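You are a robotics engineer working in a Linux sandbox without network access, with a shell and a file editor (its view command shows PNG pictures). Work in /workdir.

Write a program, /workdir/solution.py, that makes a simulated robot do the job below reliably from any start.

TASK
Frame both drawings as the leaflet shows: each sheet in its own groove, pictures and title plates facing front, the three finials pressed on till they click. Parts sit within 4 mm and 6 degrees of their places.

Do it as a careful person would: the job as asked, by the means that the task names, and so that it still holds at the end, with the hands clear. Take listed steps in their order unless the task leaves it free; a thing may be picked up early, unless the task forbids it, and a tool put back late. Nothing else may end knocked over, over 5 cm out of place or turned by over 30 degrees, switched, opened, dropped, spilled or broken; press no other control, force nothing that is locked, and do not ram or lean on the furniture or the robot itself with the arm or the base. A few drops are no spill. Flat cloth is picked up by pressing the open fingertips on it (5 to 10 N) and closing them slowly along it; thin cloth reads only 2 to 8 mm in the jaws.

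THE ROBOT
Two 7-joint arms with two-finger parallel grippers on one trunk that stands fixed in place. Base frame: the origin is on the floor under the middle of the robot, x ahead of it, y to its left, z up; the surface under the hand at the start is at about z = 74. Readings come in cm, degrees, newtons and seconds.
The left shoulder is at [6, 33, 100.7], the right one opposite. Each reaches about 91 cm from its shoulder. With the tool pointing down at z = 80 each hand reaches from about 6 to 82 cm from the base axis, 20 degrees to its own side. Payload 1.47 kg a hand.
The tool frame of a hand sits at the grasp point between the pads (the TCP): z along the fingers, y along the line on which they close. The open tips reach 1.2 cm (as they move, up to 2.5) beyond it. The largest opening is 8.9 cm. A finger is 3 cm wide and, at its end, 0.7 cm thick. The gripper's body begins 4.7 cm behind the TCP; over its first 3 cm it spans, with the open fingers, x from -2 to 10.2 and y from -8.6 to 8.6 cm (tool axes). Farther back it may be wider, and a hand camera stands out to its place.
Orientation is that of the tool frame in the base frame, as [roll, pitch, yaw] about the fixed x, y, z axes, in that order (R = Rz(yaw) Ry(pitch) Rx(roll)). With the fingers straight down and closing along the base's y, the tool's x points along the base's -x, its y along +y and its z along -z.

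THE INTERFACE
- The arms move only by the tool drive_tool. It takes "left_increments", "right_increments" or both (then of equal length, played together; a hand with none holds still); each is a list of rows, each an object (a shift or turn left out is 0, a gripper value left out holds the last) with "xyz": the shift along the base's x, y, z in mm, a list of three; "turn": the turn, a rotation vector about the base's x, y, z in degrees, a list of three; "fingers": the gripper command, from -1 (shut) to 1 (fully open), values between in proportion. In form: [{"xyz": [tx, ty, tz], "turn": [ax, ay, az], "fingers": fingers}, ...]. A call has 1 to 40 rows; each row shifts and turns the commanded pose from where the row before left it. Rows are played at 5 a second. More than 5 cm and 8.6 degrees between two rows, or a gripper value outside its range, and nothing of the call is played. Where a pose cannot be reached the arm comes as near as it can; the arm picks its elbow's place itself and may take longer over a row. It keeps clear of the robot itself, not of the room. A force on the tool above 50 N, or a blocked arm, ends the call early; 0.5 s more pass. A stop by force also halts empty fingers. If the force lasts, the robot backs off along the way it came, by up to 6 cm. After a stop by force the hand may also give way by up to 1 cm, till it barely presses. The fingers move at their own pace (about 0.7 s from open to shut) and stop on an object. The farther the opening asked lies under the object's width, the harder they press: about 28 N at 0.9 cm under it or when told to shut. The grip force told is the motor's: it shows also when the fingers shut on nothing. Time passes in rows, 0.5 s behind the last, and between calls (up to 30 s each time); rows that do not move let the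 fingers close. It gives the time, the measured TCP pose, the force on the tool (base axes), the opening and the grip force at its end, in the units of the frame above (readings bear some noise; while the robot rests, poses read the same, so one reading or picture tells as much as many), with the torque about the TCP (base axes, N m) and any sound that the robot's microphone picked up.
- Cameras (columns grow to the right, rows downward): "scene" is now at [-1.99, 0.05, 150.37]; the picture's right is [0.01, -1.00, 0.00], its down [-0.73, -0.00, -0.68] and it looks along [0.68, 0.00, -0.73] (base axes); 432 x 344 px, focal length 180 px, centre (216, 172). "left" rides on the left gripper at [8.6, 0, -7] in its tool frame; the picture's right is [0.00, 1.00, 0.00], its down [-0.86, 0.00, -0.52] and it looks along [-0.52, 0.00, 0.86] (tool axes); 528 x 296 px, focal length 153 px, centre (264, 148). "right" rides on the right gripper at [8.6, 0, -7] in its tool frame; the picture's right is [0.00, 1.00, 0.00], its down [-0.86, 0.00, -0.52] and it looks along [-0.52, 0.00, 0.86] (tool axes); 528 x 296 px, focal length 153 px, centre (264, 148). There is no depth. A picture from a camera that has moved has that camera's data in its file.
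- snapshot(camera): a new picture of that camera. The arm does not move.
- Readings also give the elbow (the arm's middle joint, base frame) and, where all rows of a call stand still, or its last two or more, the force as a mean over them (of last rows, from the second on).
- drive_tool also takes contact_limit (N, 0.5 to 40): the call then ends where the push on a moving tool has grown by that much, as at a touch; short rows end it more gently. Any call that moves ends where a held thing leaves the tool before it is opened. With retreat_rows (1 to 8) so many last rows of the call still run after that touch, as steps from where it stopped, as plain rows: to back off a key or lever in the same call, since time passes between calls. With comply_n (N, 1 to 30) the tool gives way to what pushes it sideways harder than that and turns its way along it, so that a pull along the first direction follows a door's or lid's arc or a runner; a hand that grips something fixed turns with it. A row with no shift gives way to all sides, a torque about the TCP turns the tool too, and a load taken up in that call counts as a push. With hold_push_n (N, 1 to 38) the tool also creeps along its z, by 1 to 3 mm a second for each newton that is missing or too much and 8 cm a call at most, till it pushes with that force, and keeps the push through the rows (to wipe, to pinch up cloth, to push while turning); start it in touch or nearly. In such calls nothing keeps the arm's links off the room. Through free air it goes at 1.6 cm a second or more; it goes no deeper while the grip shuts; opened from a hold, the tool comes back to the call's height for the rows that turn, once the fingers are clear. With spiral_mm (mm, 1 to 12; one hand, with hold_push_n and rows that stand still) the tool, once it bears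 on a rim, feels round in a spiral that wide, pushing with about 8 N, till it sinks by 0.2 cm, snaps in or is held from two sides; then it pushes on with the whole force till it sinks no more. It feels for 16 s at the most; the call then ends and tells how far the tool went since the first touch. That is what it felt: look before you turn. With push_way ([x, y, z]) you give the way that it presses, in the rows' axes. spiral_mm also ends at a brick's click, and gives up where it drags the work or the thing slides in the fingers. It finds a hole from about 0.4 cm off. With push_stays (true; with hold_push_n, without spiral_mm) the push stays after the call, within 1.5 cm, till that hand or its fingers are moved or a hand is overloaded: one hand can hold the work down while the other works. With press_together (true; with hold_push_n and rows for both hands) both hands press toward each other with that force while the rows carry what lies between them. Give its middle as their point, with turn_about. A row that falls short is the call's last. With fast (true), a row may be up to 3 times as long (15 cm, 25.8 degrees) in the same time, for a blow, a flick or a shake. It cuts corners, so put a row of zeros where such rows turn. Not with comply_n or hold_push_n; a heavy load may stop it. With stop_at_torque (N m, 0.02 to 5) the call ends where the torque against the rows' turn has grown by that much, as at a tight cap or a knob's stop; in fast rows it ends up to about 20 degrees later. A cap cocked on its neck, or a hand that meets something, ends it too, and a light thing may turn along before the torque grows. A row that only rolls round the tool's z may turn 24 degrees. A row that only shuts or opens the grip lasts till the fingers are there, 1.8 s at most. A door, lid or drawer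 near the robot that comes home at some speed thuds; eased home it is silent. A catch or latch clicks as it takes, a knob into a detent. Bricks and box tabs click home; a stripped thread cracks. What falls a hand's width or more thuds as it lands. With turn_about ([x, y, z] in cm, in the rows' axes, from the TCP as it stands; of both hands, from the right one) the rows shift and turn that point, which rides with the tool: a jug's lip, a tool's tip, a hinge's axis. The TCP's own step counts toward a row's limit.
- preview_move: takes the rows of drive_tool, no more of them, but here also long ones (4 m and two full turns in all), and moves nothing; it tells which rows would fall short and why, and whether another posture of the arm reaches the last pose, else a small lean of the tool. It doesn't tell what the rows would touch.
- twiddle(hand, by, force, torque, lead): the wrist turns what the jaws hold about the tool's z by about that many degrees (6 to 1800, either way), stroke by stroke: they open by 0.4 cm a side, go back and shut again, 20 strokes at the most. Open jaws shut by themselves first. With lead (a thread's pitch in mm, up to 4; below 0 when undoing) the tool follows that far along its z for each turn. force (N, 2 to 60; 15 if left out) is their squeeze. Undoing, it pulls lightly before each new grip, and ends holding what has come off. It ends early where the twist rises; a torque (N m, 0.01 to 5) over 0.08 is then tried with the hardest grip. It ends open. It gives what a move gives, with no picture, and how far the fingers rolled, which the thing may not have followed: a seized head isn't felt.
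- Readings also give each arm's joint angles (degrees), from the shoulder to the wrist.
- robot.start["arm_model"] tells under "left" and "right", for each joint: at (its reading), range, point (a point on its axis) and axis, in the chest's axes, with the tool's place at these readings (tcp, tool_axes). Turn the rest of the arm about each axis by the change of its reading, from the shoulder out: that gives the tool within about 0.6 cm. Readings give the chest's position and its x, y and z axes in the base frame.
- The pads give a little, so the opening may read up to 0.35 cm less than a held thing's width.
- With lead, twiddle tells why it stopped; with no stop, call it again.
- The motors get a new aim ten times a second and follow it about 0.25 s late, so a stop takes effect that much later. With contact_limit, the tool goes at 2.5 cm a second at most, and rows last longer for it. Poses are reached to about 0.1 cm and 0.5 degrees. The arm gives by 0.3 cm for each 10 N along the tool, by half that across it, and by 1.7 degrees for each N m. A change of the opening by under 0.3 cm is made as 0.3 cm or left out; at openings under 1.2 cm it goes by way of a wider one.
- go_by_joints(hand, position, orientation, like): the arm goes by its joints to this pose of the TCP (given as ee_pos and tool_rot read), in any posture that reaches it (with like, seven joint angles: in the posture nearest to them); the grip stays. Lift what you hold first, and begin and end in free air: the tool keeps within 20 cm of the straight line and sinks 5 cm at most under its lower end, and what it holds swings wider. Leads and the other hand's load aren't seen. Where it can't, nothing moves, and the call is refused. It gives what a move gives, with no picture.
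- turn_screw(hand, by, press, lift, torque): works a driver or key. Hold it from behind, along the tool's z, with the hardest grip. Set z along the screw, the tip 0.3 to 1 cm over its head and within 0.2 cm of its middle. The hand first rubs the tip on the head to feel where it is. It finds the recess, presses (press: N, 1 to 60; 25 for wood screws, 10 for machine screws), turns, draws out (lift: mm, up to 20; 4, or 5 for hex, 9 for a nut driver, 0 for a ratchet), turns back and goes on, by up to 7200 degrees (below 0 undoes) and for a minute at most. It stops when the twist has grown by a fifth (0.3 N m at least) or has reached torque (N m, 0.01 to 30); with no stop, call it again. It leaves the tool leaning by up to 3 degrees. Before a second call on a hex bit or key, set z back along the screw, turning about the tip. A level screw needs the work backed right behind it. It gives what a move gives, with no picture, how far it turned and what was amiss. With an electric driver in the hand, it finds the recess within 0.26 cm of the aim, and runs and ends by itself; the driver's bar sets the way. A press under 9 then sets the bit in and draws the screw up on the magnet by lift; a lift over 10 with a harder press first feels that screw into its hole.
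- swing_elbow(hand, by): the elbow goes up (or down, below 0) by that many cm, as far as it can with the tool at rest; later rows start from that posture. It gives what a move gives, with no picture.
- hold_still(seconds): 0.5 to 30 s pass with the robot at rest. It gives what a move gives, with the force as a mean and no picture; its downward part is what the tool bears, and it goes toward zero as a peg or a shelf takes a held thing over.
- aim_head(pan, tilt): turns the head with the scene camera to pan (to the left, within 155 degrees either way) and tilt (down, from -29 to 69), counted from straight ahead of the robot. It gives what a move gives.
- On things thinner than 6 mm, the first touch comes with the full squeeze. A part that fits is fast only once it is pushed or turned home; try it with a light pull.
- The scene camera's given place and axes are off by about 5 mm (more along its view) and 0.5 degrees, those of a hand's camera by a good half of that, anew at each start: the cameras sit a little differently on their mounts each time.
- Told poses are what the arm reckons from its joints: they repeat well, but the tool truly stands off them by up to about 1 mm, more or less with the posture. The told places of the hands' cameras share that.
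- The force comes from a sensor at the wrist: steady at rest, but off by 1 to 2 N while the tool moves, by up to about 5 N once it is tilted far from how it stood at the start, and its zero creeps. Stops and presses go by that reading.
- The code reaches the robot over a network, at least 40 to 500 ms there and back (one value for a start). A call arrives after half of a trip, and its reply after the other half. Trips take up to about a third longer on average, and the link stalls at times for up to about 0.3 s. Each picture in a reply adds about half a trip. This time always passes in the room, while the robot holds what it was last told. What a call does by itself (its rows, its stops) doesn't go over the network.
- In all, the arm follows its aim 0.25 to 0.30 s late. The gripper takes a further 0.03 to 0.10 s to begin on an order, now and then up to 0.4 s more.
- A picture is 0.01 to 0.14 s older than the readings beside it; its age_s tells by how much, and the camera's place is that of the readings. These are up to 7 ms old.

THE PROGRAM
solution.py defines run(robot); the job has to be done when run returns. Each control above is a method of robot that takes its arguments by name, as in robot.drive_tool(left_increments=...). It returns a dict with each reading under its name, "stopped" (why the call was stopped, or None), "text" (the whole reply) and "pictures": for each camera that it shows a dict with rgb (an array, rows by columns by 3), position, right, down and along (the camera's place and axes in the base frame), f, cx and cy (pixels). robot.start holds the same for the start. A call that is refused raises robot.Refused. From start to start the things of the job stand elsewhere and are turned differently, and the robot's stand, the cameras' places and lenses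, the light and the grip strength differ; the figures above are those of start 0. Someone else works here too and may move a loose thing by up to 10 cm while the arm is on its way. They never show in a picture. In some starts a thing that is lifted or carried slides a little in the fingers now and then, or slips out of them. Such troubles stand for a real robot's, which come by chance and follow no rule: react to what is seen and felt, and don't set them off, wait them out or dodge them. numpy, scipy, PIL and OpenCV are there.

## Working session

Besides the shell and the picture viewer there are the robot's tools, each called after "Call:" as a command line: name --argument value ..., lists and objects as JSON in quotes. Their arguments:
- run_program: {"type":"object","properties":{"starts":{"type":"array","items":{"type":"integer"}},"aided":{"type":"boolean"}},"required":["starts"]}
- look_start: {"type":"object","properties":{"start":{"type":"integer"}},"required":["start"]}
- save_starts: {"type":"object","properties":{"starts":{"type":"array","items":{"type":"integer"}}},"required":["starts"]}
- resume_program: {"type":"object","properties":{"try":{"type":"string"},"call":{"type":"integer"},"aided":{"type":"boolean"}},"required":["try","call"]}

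Start 0 reads:
t: 0.0
left_ee_pos: [30.32, 64.79, 109.45]
left_tool_rot: [-180.0, -0.1, -180.0]
left_contact_force: [0.0, 0.0, 0.0]
left_torque: [0.0, 0.0, 0.0]
left_opening: 8.88
left_gripper_force: 0.1
left_joint angles: [-12.4, -18.4, -33.3, 111.2, -10.0, 84.5, 136.7]
left_elbow: [0.4, 34.68, 129.89]
right_ee_pos: [37.24, -12.03, 107.96]
right_tool_rot: [-180.0, 0.0, 180.0]
right_contact_force: [0.0, 0.0, 0.0]
right_torque: [0.0, 0.0, 0.0]
right_opening: 8.88
right_gripper_force: 0.0
right_joint angles: [61.3, -21.7, -22.2, 118.2, -8.1, 82.1, -138.4]
right_elbow: [4.69, -39.5, 129.69]
chest position: [0.0, 0.01, 100.7]
chest axes: [[1.0, 0.0004, 0.0], [-0.0004, 1.0, 0.0], [0.0, 0.0, 1.0]]
head pan, tilt: [0.3, 46.9]
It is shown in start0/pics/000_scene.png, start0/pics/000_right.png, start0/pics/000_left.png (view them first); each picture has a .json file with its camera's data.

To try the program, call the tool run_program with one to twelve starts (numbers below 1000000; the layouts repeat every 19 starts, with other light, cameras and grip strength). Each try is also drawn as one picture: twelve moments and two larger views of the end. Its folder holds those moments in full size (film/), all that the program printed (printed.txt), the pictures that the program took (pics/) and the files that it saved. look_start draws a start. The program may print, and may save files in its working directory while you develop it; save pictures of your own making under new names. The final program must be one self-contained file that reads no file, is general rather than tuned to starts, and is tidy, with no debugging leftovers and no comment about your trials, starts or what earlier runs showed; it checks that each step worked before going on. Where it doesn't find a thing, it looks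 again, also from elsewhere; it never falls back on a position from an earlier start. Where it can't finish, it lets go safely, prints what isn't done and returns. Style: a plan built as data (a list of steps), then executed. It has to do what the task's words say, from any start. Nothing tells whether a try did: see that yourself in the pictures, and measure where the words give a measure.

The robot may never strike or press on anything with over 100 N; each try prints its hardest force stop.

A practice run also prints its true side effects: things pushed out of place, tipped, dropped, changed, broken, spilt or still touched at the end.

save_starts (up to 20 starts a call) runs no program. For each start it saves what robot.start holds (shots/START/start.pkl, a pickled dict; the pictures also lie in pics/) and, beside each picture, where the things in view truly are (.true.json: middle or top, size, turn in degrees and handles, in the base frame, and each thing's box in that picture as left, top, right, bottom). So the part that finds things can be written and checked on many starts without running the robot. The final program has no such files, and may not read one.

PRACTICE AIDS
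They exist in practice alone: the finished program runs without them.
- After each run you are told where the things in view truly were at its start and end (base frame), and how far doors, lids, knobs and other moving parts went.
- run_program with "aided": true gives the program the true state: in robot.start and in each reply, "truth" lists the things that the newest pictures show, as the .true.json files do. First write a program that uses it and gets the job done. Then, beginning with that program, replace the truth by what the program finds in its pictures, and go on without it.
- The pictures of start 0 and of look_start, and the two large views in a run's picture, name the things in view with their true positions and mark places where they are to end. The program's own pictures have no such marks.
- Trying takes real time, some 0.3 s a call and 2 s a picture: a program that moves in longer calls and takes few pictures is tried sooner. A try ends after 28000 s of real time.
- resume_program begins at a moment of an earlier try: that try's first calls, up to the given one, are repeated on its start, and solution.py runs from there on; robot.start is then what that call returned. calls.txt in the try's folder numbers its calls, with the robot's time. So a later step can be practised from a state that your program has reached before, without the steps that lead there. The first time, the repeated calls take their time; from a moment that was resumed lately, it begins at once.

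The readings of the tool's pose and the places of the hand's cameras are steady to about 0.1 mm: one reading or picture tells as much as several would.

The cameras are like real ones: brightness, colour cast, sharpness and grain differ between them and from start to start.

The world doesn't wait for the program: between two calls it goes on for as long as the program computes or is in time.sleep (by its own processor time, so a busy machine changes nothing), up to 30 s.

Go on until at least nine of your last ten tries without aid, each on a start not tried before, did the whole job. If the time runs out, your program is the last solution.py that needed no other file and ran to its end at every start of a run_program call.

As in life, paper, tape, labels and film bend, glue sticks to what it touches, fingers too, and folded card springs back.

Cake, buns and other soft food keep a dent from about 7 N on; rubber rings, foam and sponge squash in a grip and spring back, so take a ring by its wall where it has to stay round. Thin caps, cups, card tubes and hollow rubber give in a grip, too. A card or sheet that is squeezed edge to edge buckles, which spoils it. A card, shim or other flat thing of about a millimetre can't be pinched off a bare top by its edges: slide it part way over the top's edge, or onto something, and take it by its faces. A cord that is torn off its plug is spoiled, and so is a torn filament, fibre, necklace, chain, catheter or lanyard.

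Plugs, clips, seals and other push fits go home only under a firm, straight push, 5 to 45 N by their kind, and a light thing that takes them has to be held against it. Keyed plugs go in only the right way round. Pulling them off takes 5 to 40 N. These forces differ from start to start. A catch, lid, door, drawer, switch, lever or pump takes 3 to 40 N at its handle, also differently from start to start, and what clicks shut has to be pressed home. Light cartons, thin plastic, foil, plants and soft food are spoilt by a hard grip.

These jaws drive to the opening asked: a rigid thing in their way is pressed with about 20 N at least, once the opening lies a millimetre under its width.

```bash
cd /workdir; ls -laR . | head -50; cat start0/pics/*.json; nproc; python3 -c "import cv2,sys,scipy,numpy; print(sys.version, cv2.__version__, scipy.__version__, numpy.__version__)"
```

```text
.:
total 16
drwxr-xr-x  4 agent agent 4096 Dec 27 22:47 .
drwxr-xr-x 22 root  root  4096 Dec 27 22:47 ..
drwxr-xr-x  2 agent agent 4096 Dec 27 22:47 pics
drwxr-xr-x  3 agent agent 4096 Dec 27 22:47 start0

./pics:
total 8
drwxr-xr-x 2 agent agent 4096 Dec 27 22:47 .
drwxr-xr-x 4 agent agent 4096 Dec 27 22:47 ..

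./start0:
total 12
drwxr-xr-x 3 agent agent 4096 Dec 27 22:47 .
drwxr-xr-x 4 agent agent 4096 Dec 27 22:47 ..
drwxr-xr-x 2 agent agent 4096 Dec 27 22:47 pics

./start0/pics:
total 672
drwxr-xr-x 2 agent agent   4096 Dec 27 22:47 .
drwxr-xr-x 3 agent agent   4096 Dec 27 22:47 ..
-rw-r--r-- 1 agent agent    194 Jan  1  1970 000_left.json
-rw-r--r-- 1 agent agent 206418 Jan  1  1970 000_left.png
-rw-r--r-- 1 agent agent    194 Jan  1  1970 000_right.json
-rw-r--r-- 1 agent agent 242010 Jan  1  1970 000_right.png
-rw-r--r-- 1 agent agent    189 Jan  1  1970 000_scene.json
-rw-r--r-- 1 agent agent 211158 Jan  1  1970 000_scene.png
{"position": [21.72, 64.8, 116.35], "right": [-0.0003, 1.0, -0.0011], "down": [0.8564, 0.0008, 0.5163], "along": [0.5163, -0.0008, -0.8564], "f": 152.6, "cx": 264.0, "cy": 148.0, "age_s": 0.034}{"position": [28.68, -12.08, 114.98], "right": [-0.0012, 1.0, -0.0009], "down": [0.856, 0.0014, 0.5169], "along": [0.5169, -0.0001, -0.856], "f": 152.6, "cx": 264.0, "cy": 148.0, "age_s": 0.038}{"position": [-1.99, 0.05, 150.37], "right": [0.006, -1.0, 0.0], "down": [-0.7304, -0.0044, -0.683], "along": [0.683, 0.0041, -0.7304], "f": 180.0, "cx": 216.0, "cy": 172.0, "age_s": 0.032}2
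3.13.15 (main, Aug  5 2026, 12:25:43) [GCC 15.3.0] 4.12.0 1.16.1 2.3.5
```

View /workdir/start0/pics/000_scene.png

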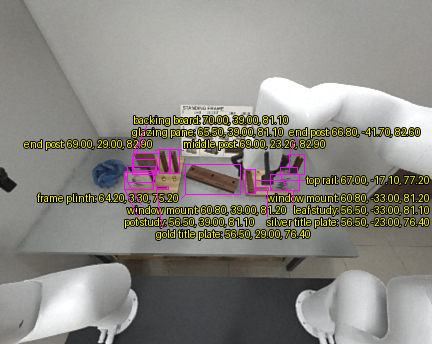

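View /workdir/start0/pics/000_right.png

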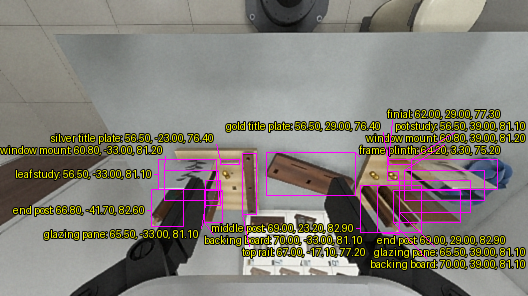

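View /workdir/start0/pics/000_left.png

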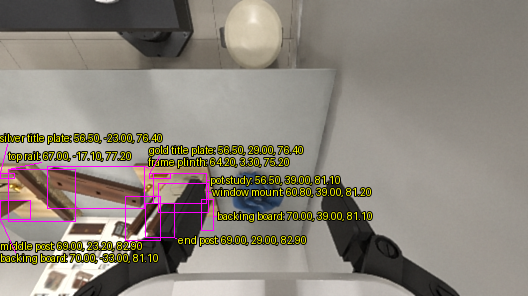

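Call:
save_starts --starts '[0,1,2,3,4,5,6,7,8,9,10,11,12,13,14,15,16,17,18]'

```text
shots/0: start.pkl, pics/000_scene.true.json, pics/000_right.true.json, pics/000_left.true.json
shots/1: start.pkl, pics/000_scene.true.json, pics/000_right.true.json, pics/000_left.true.json
shots/2: start.pkl, pics/000_scene.true.json, pics/000_right.true.json, pics/000_left.true.json
shots/3: start.pkl, pics/000_scene.true.json, pics/000_right.true.json, pics/000_left.true.json
shots/4: start.pkl, pics/000_scene.true.json, pics/000_right.true.json, pics/000_left.true.json
shots/5: start.pkl, pics/000_scene.true.json, pics/000_right.true.json, pics/000_left.true.json
shots/6: start.pkl, pics/000_scene.true.json, pics/000_right.true.json, pics/000_left.true.json
shots/7: start.pkl, pics/000_scene.true.json, pics/000_right.true.json, pics/000_left.true.json
shots/8: start.pkl, pics/000_scene.true.json, pics/000_right.true.json, pics/000_left.true.json
shots/9: start.pkl, pics/000_scene.true.json, pics/000_right.true.json, pics/000_left.true.json
shots/10: start.pkl, pics/000_scene.true.json, pics/000_right.true.json, pics/000_left.true.json
shots/11: start.pkl, pics/000_scene.true.json, pics/000_right.true.json, pics/000_left.true.json
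shots/12: start.pkl, pics/000_scene.true.json, pics/000_right.true.json, pics/000_left.true.json
shots/13: start.pkl, pics/000_scene.true.json, pics/000_right.true.json, pics/000_left.true.json
shots/14: start.pkl, pics/000_scene.true.json, pics/000_right.true.json, pics/000_left.true.json
shots/15: start.pkl, pics/000_scene.true.json, pics/000_right.true.json, pics/000_left.true.json
shots/16: start.pkl, pics/000_scene.true.json, pics/000_right.true.json, pics/000_left.true.json
shots/17: start.pkl, pics/000_scene.true.json, pics/000_right.true.json, pics/000_left.true.json
shots/18: start.pkl, pics/000_scene.true.json, pics/000_right.true.json, pics/000_left.true.json
```

Call:
look_start --start 1

```text
t: 0.0
left_ee_pos: [46.26, 21.95, 98.97]
left_tool_rot: [-180.0, 0.0, -179.9]
left_contact_force: [0.0, 0.0, 0.0]
left_torque: [0.0, 0.0, 0.0]
left_opening: 8.87
left_gripper_force: 0.1
left_joint angles: [81.0, -22.1, -58.3, 123.9, -20.0, 69.4, -147.9]
left_elbow: [9.1, 42.11, 128.91]
right_ee_pos: [42.31, -18.72, 107.98]
right_tool_rot: [180.0, 0.0, -180.0]
right_contact_force: [0.0, 0.0, 0.0]
right_torque: [0.0, 0.0, 0.0]
right_opening: 8.87
right_gripper_force: 0.0
right_joint angles: [82.2, -28.3, -47.1, 115.1, -20.4, 85.3, -139.5]
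right_elbow: [8.41, -44.2, 128.19]
chest position: [-0.0, 0.0, 100.7]
chest axes: [[1.0, 0.0004, 0.0], [-0.0004, 1.0, 0.0], [0.0, 0.0, 1.0]]
head pan, tilt: [-5.6, 43.9]
pictures: runs/002_start1/pics/000_scene.png, runs/002_start1/pics/000_right.png, runs/002_start1/pics/000_left.png
```

```bash
cd /workdir; ls -la shots/0 shots/0/pics; cat shots/0/pics/000_right.true.json; echo; cat shots/0/pics/000_scene.true.json; python3 -c "
import pickle
s=pickle.load(open('shots/0/start.pkl','rb'))
for k,v in s.items():
    if k!='pictures': print(k,':',v)
for k,v in s['pictures'].items():
    print(k,{a:(b if a!='rgb' else b.shape) for a,b in v.items()})
"
```

```text
shots/0:
total 1368
drwxr-xr-x  3 agent agent    4096 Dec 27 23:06 .
drwxr-xr-x 21 agent agent    4096 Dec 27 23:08 ..
drwxr-xr-x  2 agent agent    4096 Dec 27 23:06 pics
-rw-r--r--  1 agent agent 1388246 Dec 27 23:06 start.pkl

shots/0/pics:
total 656
drwxr-xr-x 2 agent agent   4096 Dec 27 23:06 .
drwxr-xr-x 3 agent agent   4096 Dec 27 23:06 ..
-rw-r--r-- 1 agent agent    194 Jan  1  1970 000_left.json
-rw-r--r-- 1 agent agent 197681 Jan  1  1970 000_left.png
-rw-r--r-- 1 agent agent   2465 Jan  1  1970 000_left.true.json
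-rw-r--r-- 1 agent agent    194 Jan  1  1970 000_right.json
-rw-r--r-- 1 agent agent 229844 Jan  1  1970 000_right.png
-rw-r--r-- 1 agent agent   2649 Jan  1  1970 000_right.true.json
-rw-r--r-- 1 agent agent    189 Jan  1  1970 000_scene.json
-rw-r--r-- 1 agent agent 200856 Jan  1  1970 000_scene.png
-rw-r--r-- 1 agent agent   2562 Jan  1  1970 000_scene.true.json
{"time_s": 0.0, "things": [{"name": "frame plinth", "centre": [64.2, 3.3, 75.2], "size": [29.0, 9.2, 2.4], "yaw": -112.0, "tilt": 0, "foot_top_z": [74.0, 76.4], "box": [266, 152, 355, 195]}, {"name": "end post", "centre": [69.0, 29.0, 82.9], "size": [2.2, 3.0, 17.2], "yaw": -90.0, "tilt": 0, "foot_top_z": [74.3, 91.5], "box": [377, 185, 421, 232]}, {"name": "middle post", "centre": [69.0, 23.2, 82.9], "size": [2.2, 3.0, 17.2], "yaw": -90.0, "tilt": 0, "foot_top_z": [74.3, 91.5], "box": [360, 185, 399, 232]}, {"name": "end post", "centre": [66.8, -41.7, 82.6], "size": [2.2, 3.0, 17.2], "yaw": -72.0, "tilt": 0, "foot_top_z": [74.0, 91.2], "box": [151, 189, 183, 226]}, {"name": "glazing pane", "centre": [65.5, 39.0, 81.1], "size": [10.8, 0.3, 13.5], "yaw": -90.0, "tilt": 0, "foot_top_z": [74.4, 87.9], "box": [399, 180, 470, 212]}, {"name": "window mount", "centre": [60.8, 39.0, 81.2], "size": [10.8, 0.3, 13.5], "yaw": -90.0, "tilt": 1, "foot_top_z": [74.4, 87.9], "box": [404, 170, 484, 200]}, {"name": "pot study", "centre": [56.5, 39.0, 81.1], "size": [10.8, 0.3, 13.5], "yaw": -90.0, "tilt": 0, "foot_top_z": [74.4, 87.9], "box": [411, 159, 497, 189]}, {"name": "backing board", "centre": [70.0, 39.0, 81.1], "size": [10.8, 0.3, 13.5], "yaw": -90.0, "tilt": 0, "foot_top_z": [74.4, 87.9], "box": [393, 190, 460, 222]}, {"name": "gold title plate", "centre": [56.5, 29.0, 76.4], "size": [5.6, 0.3, 2.8], "yaw": -90.0, "tilt":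 0, "foot_top_z": [75.0, 77.8], "box": [387, 159, 411, 164]}, {"name": "glazing pane", "centre": [65.5, -33.0, 81.1], "size": [10.8, 0.3, 13.5], "yaw": -90.0, "tilt": 0, "foot_top_z": [74.4, 87.9], "box": [207, 180, 219, 208]}, {"name": "window mount", "centre": [60.8, -33.0, 81.2], "size": [10.8, 0.3, 13.5], "yaw": -90.0, "tilt": 1, "foot_top_z": [74.4, 87.9], "box": [164, 170, 218, 200]}, {"name": "leaf study", "centre": [56.5, -33.0, 81.1], "size": [10.8, 0.3, 13.5], "yaw": -90.0, "tilt": 0, "foot_top_z": [74.4, 87.9], "box": [158, 159, 216, 189]}, {"name": "backing board", "centre": [70.0, -33.0, 81.1], "size": [10.8, 0.3, 13.5], "yaw": -90.0, "tilt": 0, "foot_top_z": [74.4, 87.9], "box": [204, 190, 222, 222]}, {"name": "silver title plate", "centre": [56.5, -23.0, 76.4], "size": [5.6, 0.3, 2.8], "yaw": -90.0, "tilt": 0, "foot_top_z": [75.0, 77.8], "box": [220, 159, 239, 164]}, {"name": "top rail", "centre": [67.0, -17.1, 77.2], "size": [27.2, 3.2, 1.2], "yaw": 0.0, "tilt": 0, "foot_top_z": [76.6, 77.8], "box": [242, 153, 256, 214]}, {"name": "finial", "centre": [62.0, 29.0, 77.3], "size": [2.0, 2.0, 3.0], "yaw": -90.0, "tilt": 0, "foot_top_z": [75.8, 78.8], "box": [387, 171, 398, 180]}]}
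{"time_s": 0.0, "things": [{"name": "frame plinth", "centre": [64.2, 3.3, 75.2], "size": [29.0, 9.2, 2.4], "yaw": -112.0, "tilt": 0, "foot_top_z": [74.0, 76.4], "box": [185, 164, 240, 194]}, {"name": "end post", "centre": [69.0, 29.0, 82.9], "size": [2.2, 3.0, 17.2], "yaw": -90.0, "tilt": 0, "foot_top_z": [74.3, 91.5], "box": [159, 149, 169, 173]}, {"name": "middle post", "centre": [69.0, 23.2, 82.9], "size": [2.2, 3.0, 17.2], "yaw": -90.0, "tilt": 0, "foot_top_z": [74.3, 91.5], "box": [170, 149, 179, 173]}, {"name": "end post", "centre": [66.8, -41.7, 82.6], "size": [2.2, 3.0, 17.2], "yaw": -72.0, "tilt": 0, "foot_top_z": [74.0, 91.2], "box": [289, 154, 304, 174]}, {"name": "glazing pane", "centre": [65.5, 39.0, 81.1], "size": [10.8, 0.3, 13.5], "yaw": -90.0, "tilt": 0, "foot_top_z": [74.4, 87.9], "box": [132, 159, 156, 174]}, {"name": "window mount", "centre": [60.8, 39.0, 81.2], "size": [10.8, 0.3, 13.5], "yaw": -90.0, "tilt": 1, "foot_top_z": [74.4, 87.9], "box": [127, 166, 155, 182]}, {"name": "pot study", "centre": [56.5, 39.0, 81.1], "size": [10.8, 0.3, 13.5], "yaw": -90.0, "tilt": 0, "foot_top_z": [74.4, 87.9], "box": [124, 172, 153, 189]}, {"name": "backing board", "centre": [70.0, 39.0, 81.1], "size": [10.8, 0.3, 13.5], "yaw": -90.0, "tilt": 0, "foot_top_z": [74.4, 87.9], "box": [133, 153, 159, 170]}, {"name": "gold title plate", "centre": [56.5, 29.0, 76.4], "size": [5.6, 0.3, 2.8], "yaw": -90.0, "tilt": 0, "foot_top_z": [75.0, 77.8], "box": [156, 186, 168, 189]}, {"name": "glazing pane", "centre": [65.5, -33.0, 81.1], "size": [10.8, 0.3, 13.5], "yaw": -90.0, "tilt": 0, "foot_top_z": [74.4, 87.9]}, {"name": "window mount", "centre": [60.8, -33.0, 81.2], "size": [10.8, 0.3, 13.5], "yaw": -90.0, "tilt": 1, "foot_top_z": [74.4, 87.9], "box": [280, 167, 297, 174]},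 {"name": "leaf study", "centre": [56.5, -33.0, 81.1], "size": [10.8, 0.3, 13.5], "yaw": -90.0, "tilt": 0, "foot_top_z": [74.4, 87.9], "box": [270, 174, 299, 190]}, {"name": "backing board", "centre": [70.0, -33.0, 81.1], "size": [10.8, 0.3, 13.5], "yaw": -90.0, "tilt": 0, "foot_top_z": [74.4, 87.9]}, {"name": "silver title plate", "centre": [56.5, -23.0, 76.4], "size": [5.6, 0.3, 2.8], "yaw": -90.0, "tilt": 0, "foot_top_z": [75.0, 77.8], "box": [256, 187, 268, 190]}, {"name": "top rail", "centre": [67.0, -17.1, 77.2], "size": [27.2, 3.2, 1.2], "yaw": 0.0, "tilt": 0, "foot_top_z": [76.6, 77.8], "box": [245, 169, 255, 193]}, {"name": "finial", "centre": [62.0, 29.0, 77.3], "size": [2.0, 2.0, 3.0], "yaw": -90.0, "tilt": 0, "foot_top_z": [75.8, 78.8]}]}stopped : None
text : t: 0.0
left_ee_pos: [30.32, 64.79, 109.45]
left_tool_rot: [-180.0, -0.1, -180.0]
left_contact_force: [0.0, 0.0, 0.0]
left_torque: [0.0, 0.0, 0.0]
left_opening: 8.88
left_gripper_force: 0.1
left_joint angles: [-12.4, -18.4, -33.3, 111.2, -10.0, 84.5, 136.7]
left_elbow: [0.4, 34.68, 129.89]
right_ee_pos: [37.24, -12.03, 107.96]
right_tool_rot: [-180.0, 0.0, 180.0]
right_contact_force: [0.0, 0.0, 0.0]
right_torque: [0.0, 0.0, 0.0]
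right_opening: 8.88
right_gripper_force: 0.0
right_joint angles: [61.3, -21.7, -22.2, 118.2, -8.1, 82.1, -138.4]
right_elbow: [4.69, -39.5, 129.69]
chest position: [0.0, 0.01, 100.7]
chest axes: [[1.0, 0.0004, 0.0], [-0.0004, 1.0, 0.0], [0.0, 0.0, 1.0]]
head pan, tilt: [0.3, 46.9]
t : 0.0
left_ee_pos : [30.32, 64.79, 109.45]
left_tool_rot : [-180.0, -0.1, -180.0]
left_contact_force : [0.0, 0.0, 0.0]
left_torque : [0.0, 0.0, 0.0]
left_opening : 8.88
left_gripper_force : 0.1
left_joint angles : [-12.4, -18.4, -33.3, 111.2, -10.0, 84.5, 136.7]
left_elbow : [0.4, 34.68, 129.89]
right_ee_pos : [37.24, -12.03, 107.96]
right_tool_rot : [-180.0, 0.0, 180.0]
right_contact_force : [0.0, 0.0, 0.0]
right_torque : [0.0, 0.0, 0.0]
right_opening : 8.88
right_gripper_force : 0.0
right_joint angles : [61.3, -21.7, -22.2, 118.2, -8.1, 82.1, -138.4]
right_elbow : [4.69, -39.5, 129.69]
chest position : [0.0, 0.01, 100.7]
chest axes : [[1.0, 0.0004, 0.0], [-0.0004, 1.0, 0.0], [0.0, 0.0, 1.0]]
head pan, tilt : [0.3, 46.9]
arm_model : {'left': {'at': [-12.38, -18.38, -33.29, 111.22, -10.03, 84.46, 136.67], 'range': [[-175.0, 175.0], [-116.0, 118.0], [-175.0, 175.0], [-3.0, 181.0], [-175.0, 175.0], [-95.0, 178.0], [-175.0, 175.0]], 'point': [[6.0, 33.0, 0.0], [6.0, 33.0, 0.0], [-3.03, 31.02, 27.8], [0.42, 34.73, 29.19], [24.84, 59.6, 33.43], [24.84, 59.6, 33.43], [30.36, 64.81, 23.73]], 'axis': [[0.0, 0.0, -1.0], [-0.2144, 0.9767, 0.0], [0.308, 0.0676, -0.949], [-0.688, 0.7048, -0.1731], [-0.7241, -0.6828, 0.0978], [-0.686, 0.7276, 0.0003], [0.0011, 0.0006, 1.0]], 'slides': [False, False, False, False, False, False, False], 'tcp': [30.34, 64.8, 8.75], 'tool_axes': [[-1.0, 0.0002, 0.0011], [0.0002, 1.0, -0.0007], [-0.0011, -0.0006, -1.0]]}, 'right': {'at': [61.28, -21.74, -22.22, 118.21, -8.11,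 82.14, -138.41], 'range': [[-175.0, 175.0], [-116.0, 118.0], [-175.0, 175.0], [-3.0, 181.0], [-175.0, 175.0], [-95.0, 178.0], [-175.0, 175.0]], 'point': [[6.0, -33.0, 0.0], [6.0, -33.0, 0.0], [0.78, -42.52, 27.22], [4.69, -39.51, 29.02], [31.57, -17.1, 31.93], [31.57, -17.1, 31.93], [37.25, -12.05, 22.23]], 'axis': [[0.0, 0.0, 1.0], [-0.8769, 0.4806, 0.0], [-0.178, -0.3249, 0.9289], [-0.6431, 0.7529, 0.1401], [0.7405, 0.658, -0.1369], [-0.6642, 0.7476, 0.0002], [-0.0003, 0.0, -1.0]], 'slides': [False, False, False, False, False, False, False], 'tcp': [37.24, -12.05, 7.25], 'tool_axes': [[-1.0, -0.0005, 0.0003], [-0.0005, 1.0, 0.0], [-0.0003, 0.0, -1.0]]}}
scene {'position': array([-1.9900e+00,  5.0000e-02,  1.5037e+02]), 'right': array([ 0.006, -1.   ,  0.   ]), 'down': array([-0.7304, -0.0044, -0.683 ]), 'along': array([ 0.683 ,  0.0041, -0.7304]), 'f': 180.0, 'cx': 216.0, 'cy': 172.0, 'age_s': 0.032, 'rgb': (344, 432, 3)}
right {'position': array([ 28.68, -12.08, 114.98]), 'right': array([-1.2e-03,  1.0e+00, -9.0e-04]), 'down': array([0.856 , 0.0014, 0.5169]), 'along': array([ 5.169e-01, -1.000e-04, -8.560e-01]), 'f': 152.6, 'cx': 264.0, 'cy': 148.0, 'age_s': 0.038, 'rgb': (296, 528, 3)}
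left {'position': array([ 21.72,  64.8 , 116.35]), 'right': array([-3.0e-04,  1.0e+00, -1.1e-03]), 'down': array([8.564e-01, 8.000e-04, 5.163e-01]), 'along': array([ 5.163e-01, -8.000e-04, -8.564e-01]), 'f': 152.6, 'cx': 264.0, 'cy': 148.0, 'age_s': 0.034, 'rgb': (296, 528, 3)}
```

```bash
cd /workdir; mkdir -p tmp; cat > tools.py <<'E'
import sys, json, numpy as np
from PIL import Image
def crop(src, box, scale, out):
    im=Image.open(src).convert('RGB').crop(box)
    im=im.resize((int(im.width*scale),int(im.height*scale)),Image.BICUBIC); im.save(out)
if __name__=='__main__':
    a=sys.argv
    crop(a[1],tuple(map(int,a[2].split(','))),float(a[3]),a[4])
E
python3 tools.py shots/0/pics/000_scene.png 80,90,330,220 6 tmp/a.png; python3 tools.py shots/0/pics/000_right.png 130,130,528,296 4 tmp/b.png; python3 tools.py shots/1/pics/000_left.png 0,0,528,296 3 tmp/c.png
```

```text
(no output)
```

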